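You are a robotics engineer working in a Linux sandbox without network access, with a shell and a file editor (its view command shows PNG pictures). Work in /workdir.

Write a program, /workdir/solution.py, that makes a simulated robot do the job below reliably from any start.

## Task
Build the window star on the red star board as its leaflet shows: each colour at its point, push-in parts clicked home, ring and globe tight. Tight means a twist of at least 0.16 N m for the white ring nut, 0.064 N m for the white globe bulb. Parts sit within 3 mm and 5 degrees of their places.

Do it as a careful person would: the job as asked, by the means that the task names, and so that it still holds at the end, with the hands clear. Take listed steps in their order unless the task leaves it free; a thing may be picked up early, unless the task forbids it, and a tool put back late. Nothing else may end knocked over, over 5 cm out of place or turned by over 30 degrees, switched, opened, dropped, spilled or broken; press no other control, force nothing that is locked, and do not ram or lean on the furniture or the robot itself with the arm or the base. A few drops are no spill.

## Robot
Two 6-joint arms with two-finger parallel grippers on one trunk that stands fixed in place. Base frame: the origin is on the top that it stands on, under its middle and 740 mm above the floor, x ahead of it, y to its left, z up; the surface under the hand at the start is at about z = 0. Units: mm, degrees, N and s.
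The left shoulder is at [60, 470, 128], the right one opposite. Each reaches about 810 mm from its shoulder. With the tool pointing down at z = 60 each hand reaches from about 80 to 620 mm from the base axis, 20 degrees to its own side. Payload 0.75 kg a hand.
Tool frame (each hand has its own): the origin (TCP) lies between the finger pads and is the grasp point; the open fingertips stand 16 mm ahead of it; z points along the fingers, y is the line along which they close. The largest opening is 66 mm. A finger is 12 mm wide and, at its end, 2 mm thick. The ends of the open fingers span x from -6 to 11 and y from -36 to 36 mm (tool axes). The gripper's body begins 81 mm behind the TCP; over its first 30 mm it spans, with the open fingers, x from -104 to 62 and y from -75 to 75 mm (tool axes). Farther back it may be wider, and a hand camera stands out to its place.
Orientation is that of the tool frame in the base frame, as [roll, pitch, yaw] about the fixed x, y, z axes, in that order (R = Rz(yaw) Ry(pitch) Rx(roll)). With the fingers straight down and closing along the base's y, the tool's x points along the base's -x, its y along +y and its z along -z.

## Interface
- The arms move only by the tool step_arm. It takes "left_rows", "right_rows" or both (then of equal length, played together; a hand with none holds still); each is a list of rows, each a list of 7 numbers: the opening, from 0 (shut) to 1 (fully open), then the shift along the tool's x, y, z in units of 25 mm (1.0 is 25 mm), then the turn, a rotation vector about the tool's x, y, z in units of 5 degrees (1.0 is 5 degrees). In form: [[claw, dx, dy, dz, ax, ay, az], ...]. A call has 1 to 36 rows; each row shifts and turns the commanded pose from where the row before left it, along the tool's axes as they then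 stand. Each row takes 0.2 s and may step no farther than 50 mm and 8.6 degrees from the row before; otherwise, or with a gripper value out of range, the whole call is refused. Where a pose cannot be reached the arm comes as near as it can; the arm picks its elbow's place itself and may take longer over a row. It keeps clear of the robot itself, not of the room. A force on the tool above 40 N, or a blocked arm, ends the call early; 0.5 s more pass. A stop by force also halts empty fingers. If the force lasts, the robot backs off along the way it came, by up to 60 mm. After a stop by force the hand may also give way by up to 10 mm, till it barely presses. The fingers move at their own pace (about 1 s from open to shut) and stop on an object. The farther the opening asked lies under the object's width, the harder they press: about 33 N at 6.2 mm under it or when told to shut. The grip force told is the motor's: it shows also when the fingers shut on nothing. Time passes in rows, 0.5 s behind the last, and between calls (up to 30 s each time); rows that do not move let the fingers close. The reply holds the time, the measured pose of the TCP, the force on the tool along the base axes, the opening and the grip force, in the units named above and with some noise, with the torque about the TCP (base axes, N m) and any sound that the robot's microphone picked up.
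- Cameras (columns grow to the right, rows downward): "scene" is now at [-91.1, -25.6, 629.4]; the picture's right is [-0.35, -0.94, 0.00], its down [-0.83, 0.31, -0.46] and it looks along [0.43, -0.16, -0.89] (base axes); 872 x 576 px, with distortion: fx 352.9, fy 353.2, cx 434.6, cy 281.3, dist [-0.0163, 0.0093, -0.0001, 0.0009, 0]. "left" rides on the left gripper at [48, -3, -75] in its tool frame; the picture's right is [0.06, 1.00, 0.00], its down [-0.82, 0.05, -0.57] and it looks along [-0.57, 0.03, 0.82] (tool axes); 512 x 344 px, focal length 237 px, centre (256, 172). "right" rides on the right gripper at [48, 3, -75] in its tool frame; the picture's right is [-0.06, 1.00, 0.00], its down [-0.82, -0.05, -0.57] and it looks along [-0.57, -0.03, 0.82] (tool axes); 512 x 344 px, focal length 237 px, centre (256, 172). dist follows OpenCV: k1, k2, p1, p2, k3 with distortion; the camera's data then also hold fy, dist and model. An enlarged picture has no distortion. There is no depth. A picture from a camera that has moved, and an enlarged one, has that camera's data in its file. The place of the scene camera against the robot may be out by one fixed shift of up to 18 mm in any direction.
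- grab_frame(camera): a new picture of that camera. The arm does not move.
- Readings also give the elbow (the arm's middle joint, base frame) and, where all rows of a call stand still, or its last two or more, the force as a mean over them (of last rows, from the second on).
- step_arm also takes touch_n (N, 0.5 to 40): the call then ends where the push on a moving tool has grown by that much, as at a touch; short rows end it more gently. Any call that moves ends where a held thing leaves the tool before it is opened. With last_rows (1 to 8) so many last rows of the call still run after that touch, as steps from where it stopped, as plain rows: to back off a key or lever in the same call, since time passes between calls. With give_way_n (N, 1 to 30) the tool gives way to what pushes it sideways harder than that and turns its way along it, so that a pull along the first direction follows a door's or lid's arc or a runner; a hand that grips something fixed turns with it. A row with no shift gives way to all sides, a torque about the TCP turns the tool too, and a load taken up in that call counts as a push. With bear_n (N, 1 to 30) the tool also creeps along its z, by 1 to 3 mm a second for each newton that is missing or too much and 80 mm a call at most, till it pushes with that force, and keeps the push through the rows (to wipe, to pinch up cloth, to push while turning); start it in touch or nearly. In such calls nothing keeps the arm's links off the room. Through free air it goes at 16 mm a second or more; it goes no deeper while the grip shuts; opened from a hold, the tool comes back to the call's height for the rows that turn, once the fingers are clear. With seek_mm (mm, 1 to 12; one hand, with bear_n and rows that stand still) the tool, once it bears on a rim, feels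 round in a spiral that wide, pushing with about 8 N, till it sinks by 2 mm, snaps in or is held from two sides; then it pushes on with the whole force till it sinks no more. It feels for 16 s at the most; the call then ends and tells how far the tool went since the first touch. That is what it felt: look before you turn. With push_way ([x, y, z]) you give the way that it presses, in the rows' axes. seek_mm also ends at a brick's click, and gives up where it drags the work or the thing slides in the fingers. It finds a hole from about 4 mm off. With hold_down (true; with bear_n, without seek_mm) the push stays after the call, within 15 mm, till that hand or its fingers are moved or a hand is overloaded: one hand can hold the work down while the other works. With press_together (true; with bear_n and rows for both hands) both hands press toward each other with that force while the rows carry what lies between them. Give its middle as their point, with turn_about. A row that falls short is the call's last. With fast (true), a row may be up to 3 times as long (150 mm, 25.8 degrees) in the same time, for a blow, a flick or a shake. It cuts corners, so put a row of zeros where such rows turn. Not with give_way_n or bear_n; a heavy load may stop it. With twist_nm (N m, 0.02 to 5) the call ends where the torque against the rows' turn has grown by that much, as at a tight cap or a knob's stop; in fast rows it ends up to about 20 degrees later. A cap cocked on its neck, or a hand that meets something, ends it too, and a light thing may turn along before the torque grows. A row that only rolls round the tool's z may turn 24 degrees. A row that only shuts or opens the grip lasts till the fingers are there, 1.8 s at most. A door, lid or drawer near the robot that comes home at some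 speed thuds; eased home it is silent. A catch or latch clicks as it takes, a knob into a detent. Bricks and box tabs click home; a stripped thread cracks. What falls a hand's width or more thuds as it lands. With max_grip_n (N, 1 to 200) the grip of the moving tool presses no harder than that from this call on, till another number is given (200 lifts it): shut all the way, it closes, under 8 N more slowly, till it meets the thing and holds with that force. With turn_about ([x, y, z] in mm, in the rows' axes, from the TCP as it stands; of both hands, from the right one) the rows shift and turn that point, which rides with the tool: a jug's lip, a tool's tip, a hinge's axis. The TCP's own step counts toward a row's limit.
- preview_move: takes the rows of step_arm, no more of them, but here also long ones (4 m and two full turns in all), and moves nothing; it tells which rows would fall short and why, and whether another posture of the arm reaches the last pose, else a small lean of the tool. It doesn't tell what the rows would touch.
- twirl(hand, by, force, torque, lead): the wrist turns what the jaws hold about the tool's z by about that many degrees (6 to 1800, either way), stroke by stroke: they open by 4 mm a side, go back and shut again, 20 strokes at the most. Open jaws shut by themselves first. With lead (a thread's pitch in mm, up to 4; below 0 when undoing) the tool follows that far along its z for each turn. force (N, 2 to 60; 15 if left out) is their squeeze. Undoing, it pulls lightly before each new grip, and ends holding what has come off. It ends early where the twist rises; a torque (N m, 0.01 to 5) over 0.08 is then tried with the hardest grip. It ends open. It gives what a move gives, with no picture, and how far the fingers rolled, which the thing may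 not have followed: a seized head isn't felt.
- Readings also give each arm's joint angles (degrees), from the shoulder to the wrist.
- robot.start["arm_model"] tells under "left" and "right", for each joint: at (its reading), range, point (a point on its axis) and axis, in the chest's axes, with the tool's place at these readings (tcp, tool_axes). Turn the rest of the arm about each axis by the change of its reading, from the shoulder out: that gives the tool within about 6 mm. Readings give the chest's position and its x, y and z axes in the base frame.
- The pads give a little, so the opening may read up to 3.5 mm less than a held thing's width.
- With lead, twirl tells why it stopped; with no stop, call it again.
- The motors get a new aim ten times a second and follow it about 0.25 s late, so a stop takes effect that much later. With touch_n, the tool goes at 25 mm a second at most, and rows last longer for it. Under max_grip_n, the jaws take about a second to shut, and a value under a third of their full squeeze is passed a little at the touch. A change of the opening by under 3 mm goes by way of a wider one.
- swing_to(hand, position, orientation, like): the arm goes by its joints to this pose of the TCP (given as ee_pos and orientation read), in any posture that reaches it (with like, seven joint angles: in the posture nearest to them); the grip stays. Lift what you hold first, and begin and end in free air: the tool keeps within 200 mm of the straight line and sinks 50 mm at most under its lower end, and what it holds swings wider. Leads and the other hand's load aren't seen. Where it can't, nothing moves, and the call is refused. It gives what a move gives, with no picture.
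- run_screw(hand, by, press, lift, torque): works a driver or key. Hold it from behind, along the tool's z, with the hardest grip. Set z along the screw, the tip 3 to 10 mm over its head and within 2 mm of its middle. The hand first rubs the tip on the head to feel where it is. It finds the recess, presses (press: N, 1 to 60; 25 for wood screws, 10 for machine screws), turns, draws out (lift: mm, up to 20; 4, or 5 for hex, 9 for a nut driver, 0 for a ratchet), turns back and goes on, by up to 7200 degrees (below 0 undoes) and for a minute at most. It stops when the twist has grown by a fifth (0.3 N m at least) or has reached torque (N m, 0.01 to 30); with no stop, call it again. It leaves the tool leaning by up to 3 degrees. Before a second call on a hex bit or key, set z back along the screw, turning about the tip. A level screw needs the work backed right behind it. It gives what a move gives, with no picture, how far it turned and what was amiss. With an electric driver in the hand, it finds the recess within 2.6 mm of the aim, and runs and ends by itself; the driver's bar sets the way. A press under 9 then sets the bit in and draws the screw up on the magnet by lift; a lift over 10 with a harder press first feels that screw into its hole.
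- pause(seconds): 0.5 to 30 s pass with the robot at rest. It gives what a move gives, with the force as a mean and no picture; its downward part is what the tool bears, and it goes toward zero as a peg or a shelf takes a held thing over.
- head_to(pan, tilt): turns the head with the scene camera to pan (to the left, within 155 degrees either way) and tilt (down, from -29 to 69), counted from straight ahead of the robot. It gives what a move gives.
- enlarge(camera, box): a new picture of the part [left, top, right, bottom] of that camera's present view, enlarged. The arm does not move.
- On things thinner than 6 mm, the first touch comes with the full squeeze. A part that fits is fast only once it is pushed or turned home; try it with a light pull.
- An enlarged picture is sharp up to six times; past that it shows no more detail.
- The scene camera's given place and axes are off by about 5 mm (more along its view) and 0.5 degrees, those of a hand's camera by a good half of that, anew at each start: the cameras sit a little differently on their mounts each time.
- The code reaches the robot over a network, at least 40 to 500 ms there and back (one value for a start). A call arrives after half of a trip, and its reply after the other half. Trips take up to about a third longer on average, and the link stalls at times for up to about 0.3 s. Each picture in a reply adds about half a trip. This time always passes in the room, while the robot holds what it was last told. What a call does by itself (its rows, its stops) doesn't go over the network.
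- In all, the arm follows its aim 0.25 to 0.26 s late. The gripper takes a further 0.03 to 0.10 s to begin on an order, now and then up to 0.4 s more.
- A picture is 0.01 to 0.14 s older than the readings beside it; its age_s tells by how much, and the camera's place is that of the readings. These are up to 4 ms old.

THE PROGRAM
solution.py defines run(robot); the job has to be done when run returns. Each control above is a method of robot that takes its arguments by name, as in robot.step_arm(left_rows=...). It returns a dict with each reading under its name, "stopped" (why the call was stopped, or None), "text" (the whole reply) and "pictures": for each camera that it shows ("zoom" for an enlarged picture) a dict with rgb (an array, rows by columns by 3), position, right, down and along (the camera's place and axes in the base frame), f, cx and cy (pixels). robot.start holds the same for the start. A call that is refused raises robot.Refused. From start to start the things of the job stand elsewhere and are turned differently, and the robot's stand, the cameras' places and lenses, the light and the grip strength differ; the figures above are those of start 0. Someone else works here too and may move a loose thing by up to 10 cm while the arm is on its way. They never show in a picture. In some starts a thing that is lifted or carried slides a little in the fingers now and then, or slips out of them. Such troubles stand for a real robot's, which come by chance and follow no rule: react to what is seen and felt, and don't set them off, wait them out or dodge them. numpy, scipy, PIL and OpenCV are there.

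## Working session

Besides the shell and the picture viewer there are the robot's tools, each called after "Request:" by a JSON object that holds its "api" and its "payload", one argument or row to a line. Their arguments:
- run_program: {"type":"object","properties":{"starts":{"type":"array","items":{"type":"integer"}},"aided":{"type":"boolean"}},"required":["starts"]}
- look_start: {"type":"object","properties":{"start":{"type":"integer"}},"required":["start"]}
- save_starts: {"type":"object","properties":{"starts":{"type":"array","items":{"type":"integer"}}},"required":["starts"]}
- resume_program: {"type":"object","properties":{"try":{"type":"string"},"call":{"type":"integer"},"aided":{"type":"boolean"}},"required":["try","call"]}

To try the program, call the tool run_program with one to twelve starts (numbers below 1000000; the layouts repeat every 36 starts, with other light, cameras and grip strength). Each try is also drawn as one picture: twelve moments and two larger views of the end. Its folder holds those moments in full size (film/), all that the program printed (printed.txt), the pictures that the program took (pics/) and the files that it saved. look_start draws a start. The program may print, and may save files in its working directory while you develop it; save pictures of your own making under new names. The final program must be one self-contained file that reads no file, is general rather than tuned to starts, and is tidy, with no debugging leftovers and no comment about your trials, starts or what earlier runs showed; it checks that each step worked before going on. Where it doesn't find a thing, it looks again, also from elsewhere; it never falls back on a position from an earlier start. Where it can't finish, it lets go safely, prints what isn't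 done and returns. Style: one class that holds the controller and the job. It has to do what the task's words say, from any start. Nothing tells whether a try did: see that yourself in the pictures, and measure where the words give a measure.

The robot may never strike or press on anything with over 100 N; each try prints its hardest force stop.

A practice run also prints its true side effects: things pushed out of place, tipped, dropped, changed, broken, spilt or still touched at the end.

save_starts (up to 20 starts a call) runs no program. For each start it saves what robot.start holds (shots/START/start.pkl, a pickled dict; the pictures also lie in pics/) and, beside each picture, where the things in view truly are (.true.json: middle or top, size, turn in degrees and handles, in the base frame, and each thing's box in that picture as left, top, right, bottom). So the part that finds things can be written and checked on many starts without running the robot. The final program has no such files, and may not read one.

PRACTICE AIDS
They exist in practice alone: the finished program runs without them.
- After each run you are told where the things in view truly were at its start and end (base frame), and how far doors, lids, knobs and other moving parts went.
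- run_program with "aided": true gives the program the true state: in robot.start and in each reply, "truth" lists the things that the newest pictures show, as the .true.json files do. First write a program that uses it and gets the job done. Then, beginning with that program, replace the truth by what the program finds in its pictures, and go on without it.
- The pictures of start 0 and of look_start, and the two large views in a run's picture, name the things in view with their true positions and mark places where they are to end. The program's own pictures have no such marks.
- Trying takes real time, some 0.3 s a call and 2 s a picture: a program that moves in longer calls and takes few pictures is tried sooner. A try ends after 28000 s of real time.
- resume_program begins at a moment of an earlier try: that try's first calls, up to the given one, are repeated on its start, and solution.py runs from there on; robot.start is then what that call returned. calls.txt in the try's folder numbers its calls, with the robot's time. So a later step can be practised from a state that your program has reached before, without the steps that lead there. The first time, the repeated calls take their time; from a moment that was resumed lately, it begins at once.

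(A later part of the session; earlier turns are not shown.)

Request:
{"api": "run_program", "payload": {
  "starts": [144,145,146,147,148,149,150,151,152,153,154,155]
}}

```text
start 144: the program ran to its end; ended at 1455 s after 850 calls; force stops 0; side effects: none; picture: runs/040_start144/film.png
truly, at the start (base frame, mm): gold star middle [404.0, 210.0, 19.0], turned -90.0 degrees; silver reflector cup middle [231.0, -189.0, 15.0], turned -25.0 degrees; silver reflector cup middle [390.0, -572.0, 7.0], turned -136.0 degrees; silver reflector cup middle [280.0, -388.0, 18.0], turned 171.0 degrees; silver reflector cup middle [440.0, -501.0, 18.0], turned 31.0 degrees; silver reflector cup middle [405.0, -255.0, 18.0], turned -90.0 degrees; glass fuse middle [229.0, -128.0, 3.0], turned 103.0 degrees; white lamp holder middle [269.0, -330.0, 36.0], turned -119.0 degrees; white ring nut middle [356.0, -464.0, 17.0], turned -138.0 degrees; white globe bulb middle [313.0, -259.0, 41.0], turned -29.0 degrees; green lamp sleeve middle [194.0, -370.0, 20.0], turned -174.0 degrees; yellow push-in bulb middle [206.0, -521.0, 27.0], turned -13.0 degrees; green lamp sleeve middle [467.0, -284.0, 31.0], turned 113.0 degrees; red push-in bulb middle [514.0, -562.0, 27.0], turned 42.0 degrees; green lamp sleeve middle [298.0, -517.0, 31.0], turned 31.0 degrees; blue push-in bulb middle [384.0, -403.0, 38.0], turned 119.0 degrees
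truly, at the end (base frame, mm): gold star middle [377.0, -75.0, 45.0], turned -19.0 degrees; silver reflector cup middle [394.0, -154.0, 48.0], turned 89.0 degrees; silver reflector cup middle [314.0, -126.0, 48.0], turned -147.0 degrees; silver reflector cup middle [397.0, -16.0, 48.0], turned -143.0 degrees; silver reflector cup middle [316.0, -41.0, 48.0], turned -4.0 degrees; silver reflector cup middle [446.0, -86.0, 48.0], turned -126.0 degrees; white lamp holder middle [373.0, -85.0, 48.0], turned -111.0 degrees; white ring nut middle [373.0, -85.0, 59.0], turned -149.0 degrees; white globe bulb middle [373.0, -85.0, 87.0], turned 108.0 degrees; green lamp sleeve middle [315.0, -42.0, 43.0], turned -154.0 degrees; yellow push-in bulb middle [445.0, -86.0, 78.0], turned -88.0 degrees; green lamp sleeve middle [445.0, -86.0, 43.0], turned -20.0 degrees; red push-in bulb middle [396.0, -17.0, 78.0], turned 136.0 degrees; green lamp sleeve middle [314.0, -126.0, 43.0], turned 89.0 degrees; blue push-in bulb middle [315.0, -42.0, 78.0], turned 166.0 degrees; green lamp sleeve middle [394.0, -154.0, 43.0], turned -178.0 degrees
The star is built.

start 145: the program ran to its end; ended at 1071 s after 833 calls; force stops 0; side effects: none; picture: runs/040_start145/film.png
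truly, at the start (base frame, mm): gold star middle [404.0, 210.0, 19.0], turned -90.0 degrees; silver reflector cup middle [201.0, -40.0, 7.0], turned 83.0 degrees; silver reflector cup middle [346.0, -247.0, 18.0], turned 118.0 degrees; silver reflector cup middle [335.0, -399.0, 18.0], turned -90.0 degrees; silver reflector cup middle [267.0, -249.0, 18.0], turned 124.0 degrees; silver reflector cup middle [405.0, -255.0, 18.0], turned -90.0 degrees; glass fuse middle [262.0, 178.0, 14.0], turned 142.0 degrees; white lamp holder middle [496.0, -556.0, 25.0], turned 98.0 degrees; white ring nut middle [427.0, -322.0, 17.0], turned -153.0 degrees; white globe bulb middle [450.0, -488.0, 41.0], turned 59.0 degrees; green lamp sleeve middle [221.0, -438.0, 20.0], turned 32.0 degrees; yellow push-in bulb middle [334.0, -509.0, 38.0], turned -87.0 degrees; green lamp sleeve middle [180.0, -279.0, 20.0], turned 80.0 degrees; red push-in bulb middle [436.0, -406.0, 38.0], turned -123.0 degrees; green lamp sleeve middle [215.0, -137.0, 20.0], turned 51.0 degrees; blue push-in bulb middle [268.0, -353.0, 38.0], turned 66.0 degrees
truly, at the end (base frame, mm): gold star middle [377.0, -97.0, 45.0], turned -163.0 degrees; silver reflector cup middle [397.0, -16.0, 48.0], turned 83.0 degrees; silver reflector cup middle [316.0, -41.0, 48.0], turned -135.0 degrees; silver reflector cup middle [394.0, -155.0, 48.0], turned 4.0 degrees; silver reflector cup middle [314.0, -126.0, 48.0], turned 101.0 degrees; silver reflector cup middle [445.0, -86.0, 48.0], turned -127.0 degrees; white lamp holder middle [373.0, -85.0, 48.0], turned 35.0 degrees; white ring nut middle [373.0, -85.0, 59.0], turned -145.0 degrees; white globe bulb middle [373.0, -85.0, 87.0], turned -87.0 degrees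; green lamp sleeve middle [394.0, -154.0, 43.0], turned 57.0 degrees; yellow push-in bulb middle [445.0, -86.0, 78.0], turned -27.0 degrees; green lamp sleeve middle [315.0, -42.0, 43.0], turned 79.0 degrees; red push-in bulb middle [396.0, -17.0, 78.0], turned -78.0 degrees; green lamp sleeve middle [445.0, -86.0, 43.0], turned 27.0 degrees; blue push-in bulb middle [315.0, -42.0, 78.0], turned 90.0 degrees; green lamp sleeve middle [314.0, -126.0, 43.0], turned -117.0 degrees
The star is built.

start 146: the program ran to its end; ended at 1248 s after 800 calls; force stops 0; side effects: none; picture: runs/040_start146/film.png
truly, at the start (base frame, mm): gold star middle [389.0, 194.0, 19.0], turned -80.0 degrees; silver reflector cup middle [267.0, -398.0, 18.0], turned 180.0 degrees; silver reflector cup middle [199.0, -285.0, 7.0], turned -73.0 degrees; silver reflector cup middle [487.0, -564.0, 7.0], turned 27.0 degrees; silver reflector cup middle [181.0, -410.0, 7.0], turned 148.0 degrees; silver reflector cup middle [430.0, -244.0, 18.0], turned 70.0 degrees; glass fuse middle [184.0, -161.0, 3.0], turned 98.0 degrees; white lamp holder middle [262.0, -473.0, 36.0], turned 163.0 degrees; white ring nut middle [367.0, -334.0, 17.0], turned -15.0 degrees; white globe bulb middle [294.0, -576.0, 30.0], turned -159.0 degrees; green lamp sleeve middle [321.0, -266.0, 31.0], turned -11.0 degrees; yellow push-in bulb middle [451.0, -301.0, 38.0], turned -92.0 degrees; green lamp sleeve middle [317.0, -477.0, 31.0], turned -163.0 degrees; red push-in bulb middle [226.0, -203.0, 27.0], turned -170.0 degrees; green lamp sleeve middle [282.0, -337.0, 31.0], turned 135.0 degrees; blue push-in bulb middle [516.0, -365.0, 38.0], turned 139.0 degrees
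truly, at the end (base frame, mm): gold star middle [377.0, -96.0, 45.0], turned -163.0 degrees; silver reflector cup middle [316.0, -42.0, 48.0], turned -26.0 degrees; silver reflector cup middle [396.0, -17.0, 48.0], turned 131.0 degrees; silver reflector cup middle [314.0, -127.0, 48.0], turned -21.0 degrees; silver reflector cup middle [394.0, -153.0, 48.0], turned -129.0 degrees; silver reflector cup middle [445.0, -86.0, 48.0], turned -13.0 degrees; white lamp holder middle [373.0, -85.0, 48.0], turned -153.0 degrees; white ring nut middle [373.0, -85.0, 59.0], turned -9.0 degrees; white globe bulb middle [373.0, -85.0, 87.0], turned -149.0 degrees; green lamp sleeve middle [445.0, -86.0, 43.0], turned -10.0 degrees; yellow push-in bulb middle [445.0, -86.0, 78.0], turned -68.0 degrees; green lamp sleeve middle [394.0, -154.0, 43.0], turned -127.0 degrees; red push-in bulb middle [396.0, -17.0, 78.0], turned -170.0 degrees; green lamp sleeve middle [396.0, -17.0, 43.0], turned 159.0 degrees; blue push-in bulb middle [316.0, -42.0, 78.0], turned -161.0 degrees; green lamp sleeve middle [314.0, -126.0, 43.0], turned -32.0 degrees
The star is built.

start 147: the program ran to its end; ended at 1318 s after 878 calls; force stops 0; side effects: none; picture: runs/040_start147/film.png
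truly, at the start (base frame, mm): gold star middle [404.0, 210.0, 19.0], turned -90.0 degrees; silver reflector cup middle [230.0, -522.0, 14.0], turned -166.0 degrees; silver reflector cup middle [211.0, -191.0, 7.0], turned 142.0 degrees; silver reflector cup middle [309.0, -526.0, 18.0], turned 26.0 degrees; silver reflector cup middle [209.0, -322.0, 7.0], turned -77.0 degrees; silver reflector cup middle [299.0, -430.0, 18.0], turned 8.0 degrees; glass fuse middle [213.0, 25.0, 3.0], turned 44.0 degrees; white lamp holder middle [335.0, -365.0, 36.0], turned -29.0 degrees; white ring nut middle [109.0, -299.0, 6.0], turned 102.0 degrees; white globe bulb middle [508.0, -422.0, 41.0], turned 75.0 degrees; green lamp sleeve middle [393.0, -332.0, 31.0], turned 118.0 degrees; yellow push-in bulb middle [268.0, -374.0, 38.0], turned -119.0 degrees; green lamp sleeve middle [327.0, -289.0, 31.0], turned -173.0 degrees; red push-in bulb middle [495.0, -512.0, 38.0], turned -153.0 degrees; green lamp sleeve middle [217.0, -252.0, 20.0], turned -58.0 degrees; blue push-in bulb middle [430.0, -241.0, 38.0], turned 79.0 degrees
truly, at the end (base frame, mm): gold star middle [377.0, -73.0, 45.0], turned -19.0 degrees; silver reflector cup middle [393.0, -153.0, 48.0], turned 111.0 degrees; silver reflector cup middle [445.0, -86.0, 48.0], turned -63.0 degrees; silver reflector cup middle [314.0, -126.0, 48.0], turned 73.0 degrees; silver reflector cup middle [397.0, -17.0, 48.0], turned 139.0 degrees; silver reflector cup middle [315.0, -43.0, 48.0], turned 178.0 degrees; white lamp holder middle [373.0, -85.0, 48.0], turned -13.0 degrees; white ring nut middle [373.0, -85.0, 59.0], turned -40.0 degrees; white globe bulb middle [373.0, -85.0, 87.0], turned -73.0 degrees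; green lamp sleeve middle [314.0, -126.0, 43.0], turned 171.0 degrees; yellow push-in bulb middle [445.0, -86.0, 78.0], turned -105.0 degrees; green lamp sleeve middle [445.0, -86.0, 43.0], turned -176.0 degrees; red push-in bulb middle [396.0, -17.0, 78.0], turned -164.0 degrees; green lamp sleeve middle [315.0, -42.0, 43.0], turned -58.0 degrees; blue push-in bulb middle [315.0, -42.0, 78.0], turned 114.0 degrees; green lamp sleeve middle [396.0, -17.0, 43.0], turned 135.0 degrees
The star is built.

start 148: the program crashed; ended at 0 s after 0 calls; force stops 0; side effects: none; picture: runs/040_start148/film.png
truly, at the start (base frame, mm): gold star middle [404.0, 210.0, 19.0], turned -90.0 degrees; silver reflector cup middle [388.0, -246.0, 18.0], turned 37.0 degrees; silver reflector cup middle [416.0, -320.0, 18.0], turned 177.0 degrees; silver reflector cup middle [198.0, -412.0, 7.0], turned 61.0 degrees; silver reflector cup middle [326.0, -406.0, 18.0], turned -25.0 degrees; silver reflector cup middle [245.0, -263.0, 18.0], turned 123.0 degrees; glass fuse middle [197.0, 5.0, 3.0], turned 2.0 degrees; white lamp holder middle [386.0, -422.0, 36.0], turned -4.0 degrees; white ring nut middle [322.0, -565.0, 6.0], turned 148.0 degrees; white globe bulb middle [321.0, -488.0, 41.0], turned -3.0 degrees; green lamp sleeve middle [199.0, -118.0, 20.0], turned 114.0 degrees; yellow push-in bulb middle [469.0, -406.0, 38.0], turned -32.0 degrees; green lamp sleeve middle [190.0, -237.0, 20.0], turned 54.0 degrees; red push-in bulb middle [489.0, -261.0, 40.0], turned -90.0 degrees; green lamp sleeve middle [325.0, -250.0, 31.0], turned -135.0 degrees; blue push-in bulb middle [478.0, -533.0, 38.0], turned 38.0 degrees
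truly, at the end (base frame, mm): gold star middle [404.0, 210.0, 19.0], turned -90.0 degrees; silver reflector cup middle [388.0, -246.0, 18.0], turned 37.0 degrees; silver reflector cup middle [416.0, -320.0, 18.0], turned 177.0 degrees; silver reflector cup middle [198.0, -412.0, 7.0], turned 61.0 degrees; silver reflector cup middle [326.0, -406.0, 18.0], turned -25.0 degrees; silver reflector cup middle [245.0, -263.0, 18.0], turned 123.0 degrees; glass fuse middle [197.0, 5.0, 3.0], turned 2.0 degrees; white lamp holder middle [386.0, -422.0, 36.0], turned -4.0 degrees; white ring nut middle [322.0, -565.0, 6.0], turned 148.0 degrees; white globe bulb middle [321.0, -488.0, 41.0], turned -3.0 degrees; green lamp sleeve middle [199.0, -118.0, 20.0], turned 114.0 degrees; yellow push-in bulb middle [469.0, -406.0, 38.0], turned -32.0 degrees; green lamp sleeve middle [190.0, -237.0, 20.0], turned 54.0 degrees; red push-in bulb middle [489.0, -261.0, 40.0], turned -90.0 degrees; green lamp sleeve middle [325.0, -250.0, 31.0], turned -135.0 degrees; blue push-in bulb middle [478.0, -533.0, 38.0], turned 38.0 degrees
Traceback (most recent call last):
  File "solution.py", line 2282, in run
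    StarBuilder(robot).build()
    ~~~~~~~~~~~^^^^^^^
  File "solution.py", line 1395, in __init__
    self.arms = {hand: new_arm(robot.start, hand) for hand in SIDE}
                       ~~~~~~~^^^^^^^^^^^^^^^^^^^
  File "solution.py", line 170, in new_arm
    arm["aim"] = forward(arm, backward(arm, read) + USUAL_SLACK)
                              ~~~~~~~~~~~~~~~~~~~~^~~~~~~~~~~~~
TypeError: unsupported operand type(s) for +: 'NoneType' and 'float'

start 149: the program ran to its end; ended at 1252 s after 868 calls; force stops 0; side effects: none; picture: runs/040_start149/film.png
truly, at the start (base frame, mm): gold star middle [368.0, 248.0, 19.0], turned -90.0 degrees; silver reflector cup middle [247.0, -555.0, 7.0], turned -1.0 degrees; silver reflector cup middle [287.0, -469.0, 18.0], turned 52.0 degrees; silver reflector cup middle [335.0, -543.0, 14.0], turned -104.0 degrees; silver reflector cup middle [184.0, -408.0, 7.0], turned -61.0 degrees; silver reflector cup middle [202.0, -314.0, 7.0], turned 78.0 degrees; glass fuse middle [513.0, 99.0, 14.0], turned 75.0 degrees; white lamp holder middle [376.0, -322.0, 36.0], turned 44.0 degrees; white ring nut middle [327.0, -397.0, 17.0], turned -76.0 degrees; white globe bulb middle [356.0, -251.0, 41.0], turned 40.0 degrees; green lamp sleeve middle [283.0, -307.0, 31.0], turned 101.0 degrees; yellow push-in bulb middle [401.0, -545.0, 27.0], turned -74.0 degrees; green lamp sleeve middle [456.0, -274.0, 31.0], turned -102.0 degrees; red push-in bulb middle [187.0, -189.0, 27.0], turned 67.0 degrees; green lamp sleeve middle [202.0, -139.0, 20.0], turned -17.0 degrees; blue push-in bulb middle [532.0, -447.0, 22.0], turned 72.0 degrees
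truly, at the end (base frame, mm): gold star middle [365.0, -79.0, 45.0], turned 53.0 degrees; silver reflector cup middle [316.0, -41.0, 48.0], turned 94.0 degrees; silver reflector cup middle [397.0, -16.0, 48.0], turned 159.0 degrees; silver reflector cup middle [315.0, -126.0, 48.0], turned -155.0 degrees; silver reflector cup middle [394.0, -153.0, 48.0], turned 22.0 degrees; silver reflector cup middle [445.0, -86.0, 48.0], turned -150.0 degrees; white lamp holder middle [373.0, -85.0, 48.0], turned 5.0 degrees; white ring nut middle [373.0, -85.0, 59.0], turned -85.0 degrees; white globe bulb middle [373.0, -85.0, 87.0], turned -128.0 degrees; green lamp sleeve middle [314.0, -126.0, 43.0], turned 126.0 degrees; yellow push-in bulb middle [445.0, -86.0, 78.0], turned -15.0 degrees; green lamp sleeve middle [445.0, -86.0, 43.0], turned -91.0 degrees; red push-in bulb middle [397.0, -17.0, 78.0], turned 55.0 degrees; green lamp sleeve middle [397.0, -17.0, 43.0], turned -30.0 degrees; blue push-in bulb middle [316.0, -41.0, 78.0], turned 28.0 degrees; green lamp sleeve middle [394.0, -154.0, 43.0], turned 138.0 degrees
The star is built.

start 150: the program ran to its end; ended at 1125 s after 859 calls; force stops 0; side effects: none; picture: runs/040_start150/film.png
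truly, at the start (base frame, mm): gold star middle [404.0, 210.0, 19.0], turned -90.0 degrees; silver reflector cup middle [418.0, -408.0, 18.0], turned -169.0 degrees; silver reflector cup middle [384.0, -322.0, 18.0], turned -66.0 degrees; silver reflector cup middle [175.0, -366.0, 7.0], turned 122.0 degrees; silver reflector cup middle [283.0, -489.0, 18.0], turned -117.0 degrees; silver reflector cup middle [204.0, -167.0, 7.0], turned -125.0 degrees; glass fuse middle [217.0, -1.0, 3.0], turned 57.0 degrees; white lamp holder middle [365.0, -602.0, 17.0], turned -174.0 degrees; white ring nut middle [424.0, -254.0, 17.0], turned 100.0 degrees; white globe bulb middle [216.0, -292.0, 30.0], turned -144.0 degrees; green lamp sleeve middle [188.0, -426.0, 20.0], turned 31.0 degrees; yellow push-in bulb middle [505.0, -565.0, 27.0], turned 124.0 degrees; green lamp sleeve middle [379.0, -461.0, 31.0], turned 53.0 degrees; red push-in bulb middle [439.0, -351.0, 20.0], turned -136.0 degrees; green lamp sleeve middle [341.0, -246.0, 31.0], turned 172.0 degrees; blue push-in bulb middle [251.0, -367.0, 38.0], turned 173.0 degrees
truly, at the end (base frame, mm): gold star middle [377.0, -96.0, 45.0], turned -163.0 degrees; silver reflector cup middle [316.0, -42.0, 48.0], turned -37.0 degrees; silver reflector cup middle [445.0, -85.0, 48.0], turned -89.0 degrees; silver reflector cup middle [396.0, -153.0, 48.0], turned 158.0 degrees; silver reflector cup middle [315.0, -126.0, 48.0], turned -80.0 degrees; silver reflector cup middle [397.0, -17.0, 48.0], turned -112.0 degrees; white lamp holder middle [373.0, -85.0, 48.0], turned 52.0 degrees; white ring nut middle [373.0, -85.0, 59.0], turned 107.0 degrees; white globe bulb middle [373.0, -85.0, 87.0], turned -178.0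 degrees; green lamp sleeve middle [315.0, -126.0, 43.0], turned 55.0 degrees; yellow push-in bulb middle [445.0, -85.0, 78.0], turned -154.0 degrees; green lamp sleeve middle [315.0, -42.0, 43.0], turned 113.0 degrees; red push-in bulb middle [396.0, -16.0, 78.0], turned 42.0 degrees; green lamp sleeve middle [445.0, -85.0, 43.0], turned 173.0 degrees; blue push-in bulb middle [315.0, -42.0, 78.0], turned -151.0 degrees; green lamp sleeve middle [396.0, -16.0, 43.0], turned 77.0 degrees
The star is built.

start 151: the program ran to its end; ended at 1494 s after 881 calls; force stops 0; side effects: none; picture: runs/040_start151/film.png
truly, at the start (base frame, mm): gold star middle [404.0, 210.0, 19.0], turned -90.0 degrees; silver reflector cup middle [214.0, -101.0, 7.0], turned -18.0 degrees; silver reflector cup middle [214.0, -34.0, 7.0], turned -19.0 degrees; silver reflector cup middle [239.0, -341.0, 18.0], turned -12.0 degrees; silver reflector cup middle [311.0, -263.0, 18.0], turned 135.0 degrees; silver reflector cup middle [232.0, -476.0, 16.0], turned -86.0 degrees; glass fuse middle [234.0, 78.0, 12.0], turned -171.0 degrees; white lamp holder middle [313.0, -567.0, 25.0], turned -59.0 degrees; white ring nut middle [419.0, -273.0, 17.0], turned 11.0 degrees; white globe bulb middle [508.0, -336.0, 41.0], turned 76.0 degrees; green lamp sleeve middle [333.0, -381.0, 31.0], turned -40.0 degrees; yellow push-in bulb middle [465.0, -492.0, 38.0], turned -4.0 degrees; green lamp sleeve middle [379.0, -568.0, 10.0], turned 7.0 degrees; red push-in bulb middle [412.0, -441.0, 38.0], turned -131.0 degrees; green lamp sleeve middle [247.0, -533.0, 31.0], turned 156.0 degrees; blue push-in bulb middle [181.0, -316.0, 27.0], turned 97.0 degrees
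truly, at the end (base frame, mm): gold star middle [378.0, -75.0, 45.0], turned -19.0 degrees; silver reflector cup middle [316.0, -41.0, 48.0], turned 102.0 degrees; silver reflector cup middle [397.0, -17.0, 48.0], turned 33.0 degrees; silver reflector cup middle [315.0, -126.0, 48.0], turned 0.0 degrees; silver reflector cup middle [445.0, -87.0, 48.0], turned -93.0 degrees; silver reflector cup middle [394.0, -153.0, 48.0], turned -162.0 degrees; white lamp holder middle [373.0, -85.0, 48.0], turned -75.0 degrees; white ring nut middle [373.0, -85.0, 59.0], turned 1.0 degrees; white globe bulb middle [373.0, -85.0, 87.0], turned -68.0 degrees; green lamp sleeve middle [445.0, -86.0, 43.0], turned -17.0 degrees; yellow push-in bulb middle [445.0, -86.0, 78.0], turned 7.0 degrees; green lamp sleeve middle [394.0, -154.0, 43.0], turned -158.0 degrees; red push-in bulb middle [397.0, -17.0, 78.0], turned -12.0 degrees; green lamp sleeve middle [316.0, -41.0, 43.0], turned -121.0 degrees; blue push-in bulb middle [316.0, -41.0, 78.0], turned 60.0 degrees; green lamp sleeve middle [397.0, -17.0, 43.0], turned 138.0 degrees
glass fuse: the part is not where it was.
gold star: the part is not where it was.
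The star is built.

start 152: the program ran to its end; ended at 1288 s after 1025 calls; force stops 0; side effects: none; picture: runs/040_start152/film.png
truly, at the start (base frame, mm): gold star middle [404.0, 210.0, 19.0], turned -90.0 degrees; silver reflector cup middle [260.0, -250.0, 18.0], turned 57.0 degrees; silver reflector cup middle [180.0, -275.0, 7.0], turned 175.0 degrees; silver reflector cup middle [403.0, -545.0, 13.0], turned -20.0 degrees; silver reflector cup middle [227.0, -477.0, 13.0], turned -111.0 degrees; silver reflector cup middle [323.0, -250.0, 18.0], turned 101.0 degrees; glass fuse middle [184.0, -133.0, 3.0], turned -124.0 degrees; white lamp holder middle [360.0, -375.0, 36.0], turned 126.0 degrees; white ring nut middle [157.0, -194.0, 6.0], turned -60.0 degrees; white globe bulb middle [207.0, -544.0, 30.0], turned 110.0 degrees; green lamp sleeve middle [324.0, -559.0, 20.0], turned -23.0 degrees; yellow push-in bulb middle [252.0, -307.0, 38.0], turned -44.0 degrees; green lamp sleeve middle [520.0, -341.0, 31.0], turned 179.0 degrees; red push-in bulb middle [519.0, -272.0, 38.0], turned -45.0 degrees; green lamp sleeve middle [419.0, -318.0, 31.0], turned -133.0 degrees; blue push-in bulb middle [229.0, -359.0, 27.0], turned -73.0 degrees
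truly, at the end (base frame, mm): gold star middle [364.0, -92.0, 45.0], turned 125.0 degrees; silver reflector cup middle [396.0, -17.0, 48.0], turned 68.0 degrees; silver reflector cup middle [315.0, -42.0, 48.0], turned -102.0 degrees; silver reflector cup middle [315.0, -126.0, 48.0], turned -74.0 degrees; silver reflector cup middle [394.0, -154.0, 48.0], turned 144.0 degrees; silver reflector cup middle [444.0, -86.0, 48.0], turned 64.0 degrees; white lamp holder middle [373.0, -85.0, 48.0], turned 159.0 degrees; white ring nut middle [373.0, -85.0, 59.0], turned -101.0 degrees; white globe bulb middle [373.0, -85.0, 87.0], turned 145.0 degrees; green lamp sleeve middle [394.0, -154.0, 43.0], turned -36.0 degrees; yellow push-in bulb middle [445.0, -86.0, 78.0], turned 15.0 degrees; green lamp sleeve middle [396.0, -17.0, 43.0], turned -134.0 degrees; red push-in bulb middle [396.0, -17.0, 78.0], turned 4.0 degrees; green lamp sleeve middle [445.0, -86.0, 43.0], turned -121.0 degrees; blue push-in bulb middle [315.0, -42.0, 78.0], turned -50.0 degrees; green lamp sleeve middle [315.0, -42.0, 43.0], turned 125.0 degrees
gold star: the part does not go home.
yellow bulb: the part is not where it was.
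yellow bulb: the part is not where it was.
yellow bulb: the part is not where it was.
The star is built.

start 153: the program ran to its end; ended at 1322 s after 833 calls; force stops 0; side effects: none; picture: runs/040_start153/film.png
truly, at the start (base frame, mm): gold star middle [330.0, 211.0, 19.0], turned 97.0 degrees; silver reflector cup middle [203.0, -136.0, 7.0], turned -125.0 degrees; silver reflector cup middle [196.0, -454.0, 7.0], turned -32.0 degrees; silver reflector cup middle [317.0, -424.0, 18.0], turned 87.0 degrees; silver reflector cup middle [217.0, -328.0, 7.0], turned 122.0 degrees; silver reflector cup middle [177.0, -208.0, 7.0], turned 59.0 degrees; glass fuse middle [178.0, -58.0, 3.0], turned 154.0 degrees; white lamp holder middle [339.0, -567.0, 25.0], turned 46.0 degrees; white ring nut middle [405.0, -327.0, 17.0], turned -90.0 degrees; white globe bulb middle [282.0, -250.0, 41.0], turned -88.0 degrees; green lamp sleeve middle [239.0, -390.0, 31.0], turned 31.0 degrees; yellow push-in bulb middle [450.0, -560.0, 27.0], turned 33.0 degrees; green lamp sleeve middle [218.0, -273.0, 20.0], turned -30.0 degrees; red push-in bulb middle [445.0, -521.0, 38.0], turned -14.0 degrees; green lamp sleeve middle [457.0, -391.0, 31.0], turned -107.0 degrees; blue push-in bulb middle [532.0, -412.0, 22.0], turned -87.0 degrees
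truly, at the end (base frame, mm): gold star middle [377.0, -97.0, 45.0], turned -163.0 degrees; silver reflector cup middle [445.0, -85.0, 48.0], turned -16.0 degrees; silver reflector cup middle [395.0, -153.0, 48.0], turned 73.0 degrees; silver reflector cup middle [314.0, -126.0, 48.0], turned 109.0 degrees; silver reflector cup middle [316.0, -42.0, 48.0], turned -107.0 degrees; silver reflector cup middle [396.0, -17.0, 48.0], turned -120.0 degrees; white lamp holder middle [373.0, -85.0, 48.0], turned 31.0 degrees; white ring nut middle [373.0, -85.0, 59.0], turned -121.0 degrees; white globe bulb middle [373.0, -85.0, 87.0], turned 125.0 degrees; green lamp sleeve middle [315.0, -42.0, 43.0], turned 65.0 degrees; yellow push-in bulb middle [445.0, -86.0, 78.0], turned 116.0 degrees; green lamp sleeve middle [445.0, -86.0, 43.0], turned -42.0 degrees; red push-in bulb middle [396.0, -17.0, 78.0], turned 48.0 degrees; green lamp sleeve middle [396.0, -17.0, 43.0], turned -71.0 degrees; blue push-in bulb middle [315.0, -42.0, 78.0], turned -69.0 degrees; green lamp sleeve middle [314.0, -127.0, 43.0], turned -15.0 degrees
The star is built.

start 154: the program ran to its end; ended at 1518 s after 924 calls; force stops 0; side effects: none; picture: runs/040_start154/film.png
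truly, at the start (base frame, mm): gold star middle [404.0, 210.0, 19.0], turned -90.0 degrees; silver reflector cup middle [212.0, -229.0, 7.0], turned 172.0 degrees; silver reflector cup middle [217.0, -174.0, 7.0], turned -81.0 degrees; silver reflector cup middle [180.0, -286.0, 7.0], turned 96.0 degrees; silver reflector cup middle [391.0, -339.0, 18.0], turned 143.0 degrees; silver reflector cup middle [205.0, -417.0, 7.0], turned -19.0 degrees; glass fuse middle [245.0, 19.0, 14.0], turned -123.0 degrees; white lamp holder middle [188.0, -351.0, 25.0], turned 169.0 degrees; white ring nut middle [439.0, -270.0, 17.0], turned -91.0 degrees; white globe bulb middle [402.0, -434.0, 41.0], turned -27.0 degrees; green lamp sleeve middle [404.0, -513.0, 31.0], turned 88.0 degrees; yellow push-in bulb middle [257.0, -417.0, 38.0], turned 125.0 degrees; green lamp sleeve middle [202.0, 3.0, 20.0], turned 139.0 degrees; red push-in bulb middle [354.0, -236.0, 38.0], turned -148.0 degrees; green lamp sleeve middle [332.0, -524.0, 31.0], turned 4.0 degrees; blue push-in bulb middle [392.0, -573.0, 27.0], turned 178.0 degrees
truly, at the end (base frame, mm): gold star middle [377.0, -96.0, 45.0], turned -163.0 degrees; silver reflector cup middle [316.0, -41.0, 48.0], turned 101.0 degrees; silver reflector cup middle [314.0, -126.0, 48.0], turned -58.0 degrees; silver reflector cup middle [397.0, -16.0, 48.0], turned -83.0 degrees; silver reflector cup middle [446.0, -86.0, 48.0], turned 131.0 degrees; silver reflector cup middle [395.0, -154.0, 48.0], turned 75.0 degrees; white lamp holder middle [373.0, -85.0, 48.0], turned 166.0 degrees; white ring nut middle [373.0, -85.0, 59.0], turned -84.0 degrees; white globe bulb middle [373.0, -85.0, 87.0], turned -138.0 degrees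; green lamp sleeve middle [396.0, -17.0, 43.0], turned -153.0 degrees; yellow push-in bulb middle [445.0, -86.0, 78.0], turned 148.0 degrees; green lamp sleeve middle [445.0, -86.0, 43.0], turned 104.0 degrees; red push-in bulb middle [396.0, -17.0, 78.0], turned -136.0 degrees; green lamp sleeve middle [315.0, -42.0, 43.0], turned 74.0 degrees; blue push-in bulb middle [315.0, -42.0, 78.0], turned -87.0 degrees; green lamp sleeve middle [394.0, -154.0, 43.0], turned 63.0 degrees
The star is built.

start 155: the program ran to its end; ended at 1522 s after 868 calls; force stops 0; side effects: none; picture: runs/040_start155/film.png
truly, at the start (base frame, mm): gold star middle [404.0, 210.0, 19.0], turned -90.0 degrees; silver reflector cup middle [195.0, -291.0, 7.0], turned 54.0 degrees; silver reflector cup middle [354.0, -292.0, 18.0], turned -84.0 degrees; silver reflector cup middle [282.0, -324.0, 18.0], turned 128.0 degrees; silver reflector cup middle [335.0, -469.0, 18.0], turned -90.0 degrees; silver reflector cup middle [326.0, -238.0, 18.0], turned 11.0 degrees; glass fuse middle [222.0, -39.0, 3.0], turned 121.0 degrees; white lamp holder middle [260.0, -500.0, 36.0], turned 95.0 degrees; white ring nut middle [439.0, -429.0, 17.0], turned -18.0 degrees; white globe bulb middle [353.0, -620.0, 30.0], turned 105.0 degrees; green lamp sleeve middle [221.0, -159.0, 20.0], turned -29.0 degrees; yellow push-in bulb middle [390.0, -367.0, 38.0], turned -33.0 degrees; green lamp sleeve middle [182.0, -96.0, 20.0], turned 64.0 degrees; red push-in bulb middle [452.0, -350.0, 38.0], turned -81.0 degrees; green lamp sleeve middle [208.0, -375.0, 20.0], turned 8.0 degrees; blue push-in bulb middle [217.0, -234.0, 27.0], turned 86.0 degrees
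truly, at the end (base frame, mm): gold star middle [376.0, -97.0, 45.0], turned -163.0 degrees; silver reflector cup middle [316.0, -42.0, 48.0], turned 149.0 degrees; silver reflector cup middle [397.0, -17.0, 48.0], turned -37.0 degrees; silver reflector cup middle [314.0, -126.0, 48.0], turned 127.0 degrees; silver reflector cup middle [394.0, -153.0, 48.0], turned 17.0 degrees; silver reflector cup middle [445.0, -86.0, 48.0], turned 143.0 degrees; white lamp holder middle [373.0, -85.0, 48.0], turned 153.0 degrees; white ring nut middle [373.0, -85.0, 59.0], turned 56.0 degrees; white globe bulb middle [373.0, -85.0, 87.0], turned 77.0 degrees; green lamp sleeve middle [445.0, -86.0, 43.0], turned -54.0 degrees; yellow push-in bulb middle [445.0, -86.0, 78.0], turned -8.0 degrees; green lamp sleeve middle [396.0, -17.0, 43.0], turned 39.0 degrees; red push-in bulb middle [396.0, -17.0, 78.0], turned -45.0 degrees; green lamp sleeve middle [315.0, -42.0, 43.0], turned 30.0 degrees; blue push-in bulb middle [315.0, -42.0, 78.0], turned 98.0 degrees; green lamp sleeve middle [314.0, -126.0, 43.0], turned 121.0 degrees
white globe bulb: the part is not where it was.
The star is built.
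```

```bash
cd /workdir && cat src/a_head.py && wc -l src/*.py solution.py
```

```text
"""Builds the window star on the red star board.

The head camera finds the board and the parts. Each arm is then calibrated against the board with
its hand camera. Every part is looked at before it is gripped, measured in the fingers, set on its
place and looked at again. Lengths are in mm, angles in degrees, poses are 4 x 4 matrices.
"""
import itertools
import math
import re
from collections import Counter

import cv2
import numpy as np
from scipy.ndimage import gaussian_filter1d

cv2.setNumThreads(1)

X, Y, Z = np.eye(3)

# ---------------------------------------------------------------- poses


def unit(vector):
    vector = np.asarray(vector, float)
    return vector / (np.linalg.norm(vector, axis=-1, keepdims=True) + 1e-12)


def turn(vector):
    """The rotation matrix of a rotation vector."""
    return cv2.Rodrigues(np.radians(np.asarray(vector, float)))[0]


def turn_of(rotation):
    """The rotation vector of a rotation matrix."""
    return np.degrees(cv2.Rodrigues(np.ascontiguousarray(rotation[:3, :3]))[0].ravel())


def pose_of(position=(0, 0, 0), rotation=np.eye(3)):
    pose = np.eye(4)
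    pose[:3, :3], pose[:3, 3] = rotation, position
    return pose


def inverse(pose):
    return pose_of(-pose[:3, :3].T @ pose[:3, 3], pose[:3, :3].T)


def carry(pose, points):
    return np.asarray(points, float) @ pose[:3, :3].T + pose[:3, 3]


def shifted(pose, shift):
    return pose_of(pose[:3, 3] + shift, pose[:3, :3])


def moved(pose, step):
    """The pose shifted by step[:3] and turned about its own origin by step[3:], in outer axes."""
    return pose_of(pose[:3, 3] + step[:3], turn(step[3:]) @ pose[:3, :3])


def step_between(start, end):
    return np.r_[end[:3, 3] - start[:3, 3], turn_of(end[:3, :3] @ start[:3, :3].T)]


def angle_between(first, second):
    return math.degrees(math.acos(np.clip(unit(first) @ unit(second), -1, 1)))


def lean(first, second):
    """The smallest rotation that takes one direction to another."""
    axis = np.cross(first, second)
    if np.linalg.norm(axis) < 1e-9:
        axis = np.cross(first, X if abs(first[0]) < 0.9 else Y)
    return turn(unit(axis) * angle_between(first, second))


def axis_pose(centre, axis):
    """A pose with its z along this axis and its y level."""
    return pose_of(centre, turn(Z * bearing(axis)) @ turn(Y * angle_between(Z, axis)))


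def heading(degrees):
    return np.array([math.cos(math.radians(degrees)), math.sin(math.radians(degrees)), 0.0])


def bearing(vector):
    return math.degrees(math.atan2(vector[1], vector[0]))


def wrapped(degrees, period=360):
    return (degrees + period / 2) % period - period / 2


# ---------------------------------------------------------------- arms

SIDE = {"right": 1, "left": -1}
DOWN = np.diag([-1.0, 1.0, -1.0])
FULL_OPENING = 66.0
CAMERA_MOUNT = np.array([47.6, 2.8, -75.5])
# The fingers touch at their tips first. Gripped there at this tilt, a part's axis points at the camera.
PINCH = np.array([3.7, 0.0, 13.0])
CAMERA_TILT = -26.0
# A joint rests short of its aim by its slack, give or take its friction.
USUAL_SLACK = np.array([0.0, -0.7, 0.2, 0.2, -0.4, 0.0])
FRICTION = np.array([0.23, 0.7, 0.38, 0.0, 0.0, 0.1])
# The torque, in N m, that the shoulder, the elbow and the last joint read when they turn freely.
SHOULDER_DRAG, ELBOW_DRAG, WRIST_DRAG = 0.84, 0.78, 0.15
# N m for each degree that a joint stands off its aim.
STIFFNESS = np.array([0.75, 3.0, 3.0, 0.18, 0.65, 0.18])
# Six joint offsets, three sags, the shift of the arm's base, the shift and the turn of its camera.
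ERROR_DOUBT = np.array([1, 0.4, 0.4, 2, 2, 3, 0.5, 0.5, 0.5, 12, 12, 3, 3, 3, 3, 0.3, 0.3, 0.3])


def arm_geometry(start, hand):
    """Link lengths and joint ranges, taken from the robot's own model."""
    model = start["arm_model"][hand]
    points = np.array(model["point"]) + np.round(start["chest position"])
    shoulder, elbow, wrist = points[1], points[3], points[5]
    outward = heading(SIDE[hand] * model["at"][0])
    upper = elbow - shoulder
    return {
        "side": SIDE[hand],
        "shoulder": shoulder,
        "upper": np.linalg.norm(upper),
        "crook": math.degrees(math.atan2(upper @ outward, upper[2])) - model["at"][1],
        "fore": np.linalg.norm(wrist - elbow),
        "hand": np.linalg.norm(np.array(model["tcp"]) - model["point"][5]),
        "range": np.delete(np.array(model["range"]), 2, axis=0),
    }


def forward(arm, joints):
    """The tool's pose at these joint angles."""
    waist = turn(Z * arm["side"] * joints[0])
    elbow = arm["shoulder"] + waist @ turn(Y * (joints[1] + arm["crook"])) @ Z * arm["upper"]
    fore = waist @ turn(Y * (joints[1] + joints[2]))
    tool = fore @ turn(Z * arm["side"] * joints[3]) @ turn(Y * joints[4]) @ turn(Z * arm["side"] * joints[5])
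    return pose_of(elbow + fore[:, 2] * arm["fore"] + tool[:, 2] * arm["hand"], tool)


def backward(arm, tool):
    """The joint angles, elbow up, for a pose of the tool; None beyond the arm's length."""
    wrist = tool[:3, 3] - tool[:3, 2] * arm["hand"] - arm["shoulder"]
    out, upper, fore = math.hypot(wrist[0], wrist[1]), arm["upper"], arm["fore"]
    cosine = (out ** 2 + wrist[2] ** 2 - upper ** 2 - fore ** 2) / (2 * upper * fore)
    if abs(cosine) >= 1:
        return None
    bend = math.acos(cosine)
    rise = math.atan2(out, wrist[2]) - math.atan2(fore * math.sin(bend), upper + fore * cosine)
    waist = bearing(wrist)
    rest = (turn(Z * waist) @ turn(Y * math.degrees(rise + bend))).T @ tool[:3, :3]
    return np.array([
        arm["side"] * waist,
        math.degrees(rise) - arm["crook"],
        math.degrees(bend) + arm["crook"],
        arm["side"] * bearing(rest[:, 2]),
        math.degrees(math.acos(np.clip(rest[2, 2], -1, 1))),
        arm["side"] * math.degrees(math.atan2(rest[2, 1], -rest[2, 0])),
    ])


def new_arm(start, hand):
    """An arm with its calibration (`errors`), its last reading and the pose that it was last told (`aim`)."""
    arm, read = arm_geometry(start, hand), read_pose(start, hand)
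    camera = picture_pose(start["pictures"][hand])
    mount = pose_of(CAMERA_MOUNT * [1, SIDE[hand], 1], read[:3, :3].T @ camera[:3, :3])
    arm.update(read=read, mount=mount, camera_shift=(camera - read @ mount)[:3, 3], errors=np.zeros(len(ERROR_DOUBT)),
               picture=start["pictures"][hand], sightings=[], wall=-math.inf, slack=USUAL_SLACK.copy(),
               lead=np.zeros(6), opening=FULL_OPENING, part=None, hold=None, held=None)
    arm["aim"] = forward(arm, backward(arm, read) + USUAL_SLACK)
    return arm


def read_pose(reading, hand):
    roll, pitch, yaw = reading[f"{hand}_orientation"]
    return pose_of(reading[f"{hand}_ee_pos"], turn(Z * yaw) @ turn(Y * pitch) @ turn(X * roll))


def joint_errors(joints, errors):
    """What the joints truly stand beyond their readings: fixed offsets and sag under the arm's weight."""
    upper, fore, hand = np.sin(np.radians([joints[1], joints[1] + joints[2], joints[1] + joints[2] + joints[4]]))
    return errors[:6] + [0, errors[6] * upper, errors[7] * (fore - 1), 0, errors[8] * hand, 0]


def tool_at(arm, joints, errors=None):
    """Where the tool truly is when the joints read so."""
    errors = arm["errors"] if errors is None else errors
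    return shifted(forward(arm, joints + joint_errors(joints, errors)), errors[9:12])


def joints_for(arm, tool):
    """What the joints read when the tool truly is there; None out of reach."""
    joints = backward(arm, shifted(tool, -arm["errors"][9:12]))
    if joints is None:
        return None
    return joints - joint_errors(joints - arm["errors"][:6], arm["errors"])


def levers(arm, joints, point):
    """The torque, in N m, that each joint takes for one newton along each axis at a point of the tool."""
    nudged = np.array([carry(forward(arm, joints + step), point) for step in 0.1 * np.eye(6)])
    return np.degrees((nudged - carry(forward(arm, joints), point)) * 10) / 1000


def give(arm, joints):
    """How far each joint is aimed ahead for one newton of push straight down."""
    return levers(arm, joints, 0 * X) @ -Z / STIFFNESS


def true_mount(arm, errors=None):
    return moved(arm["mount"], (arm["errors"] if errors is None else errors)[12:])


def calibrate(arm):
    """Fits the arm's errors to all that its camera has seen of the board and of its own fingers."""
    def miss(sighting, errors):
        seen = true_mount(arm, errors) @ sighting["seen"]
        if sighting["joints"] is not None:
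            seen = tool_at(arm, sighting["joints"], errors) @ seen
        return step_between(sighting["target"], seen)

    errors = arm["errors"]
    stiffness, pull = np.diag(ERROR_DOUBT ** -2), -errors * ERROR_DOUBT ** -2
    for sighting in arm["sightings"]:
        now = miss(sighting, errors)
        if "jacobian" not in sighting or len(arm["sightings"]) < 12:
            sighting["jacobian"] = np.array([(miss(sighting, errors + step) - now) * 10
                                             for step in 0.1 * np.eye(len(errors))]).T
        weighted = sighting["jacobian"].T @ sighting["weight"]
        stiffness, pull = stiffness + weighted @ sighting["jacobian"], pull - weighted @ now
    arm["errors"] = errors + np.linalg.solve(stiffness, pull)


   233 src/a_head.py
   115 src/b_shapes.py
   188 src/c_kit.py
   241 src/d_fit.py
   313 src/f_plan.py
   293 src/fb_find.py
   412 src/g_control.py
   516 src/h_job.py
  2282 solution.py
  4593 total
```

Request:
{"api": "save_starts", "payload": {
  "starts": [148,156,157,158,159,160,161,162,163,164,165,166,167,168,169,170,171,172,173,174]
}}

```text
shots/148: start.pkl, pics/000_scene.true.json, pics/000_right.true.json, pics/000_left.true.json
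shots/156: start.pkl, pics/000_scene.true.json, pics/000_right.true.json, pics/000_left.true.json
shots/157: start.pkl, pics/000_scene.true.json, pics/000_right.true.json, pics/000_left.true.json
shots/158: start.pkl, pics/000_scene.true.json, pics/000_right.true.json, pics/000_left.true.json
shots/159: start.pkl, pics/000_scene.true.json, pics/000_right.true.json, pics/000_left.true.json
shots/160: start.pkl, pics/000_scene.true.json, pics/000_right.true.json, pics/000_left.true.json
shots/161: start.pkl, pics/000_scene.true.json, pics/000_right.true.json, pics/000_left.true.json
shots/162: start.pkl, pics/000_scene.true.json, pics/000_right.true.json, pics/000_left.true.json
shots/163: start.pkl, pics/000_scene.true.json, pics/000_right.true.json, pics/000_left.true.json
shots/164: start.pkl, pics/000_scene.true.json, pics/000_right.true.json, pics/000_left.true.json
shots/165: start.pkl, pics/000_scene.true.json, pics/000_right.true.json, pics/000_left.true.json
shots/166: start.pkl, pics/000_scene.true.json, pics/000_right.true.json, pics/000_left.true.json
shots/167: start.pkl, pics/000_scene.true.json, pics/000_right.true.json, pics/000_left.true.json
shots/168: start.pkl, pics/000_scene.true.json, pics/000_right.true.json, pics/000_left.true.json
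shots/169: start.pkl, pics/000_scene.true.json, pics/000_right.true.json, pics/000_left.true.json
shots/170: start.pkl, pics/000_scene.true.json, pics/000_right.true.json, pics/000_left.true.json
shots/171: start.pkl, pics/000_scene.true.json, pics/000_right.true.json, pics/000_left.true.json
shots/172: start.pkl, pics/000_scene.true.json, pics/000_right.true.json, pics/000_left.true.json
shots/173: start.pkl, pics/000_scene.true.json, pics/000_right.true.json, pics/000_left.true.json
shots/174: start.pkl, pics/000_scene.true.json, pics/000_right.true.json, pics/000_left.true.json
```

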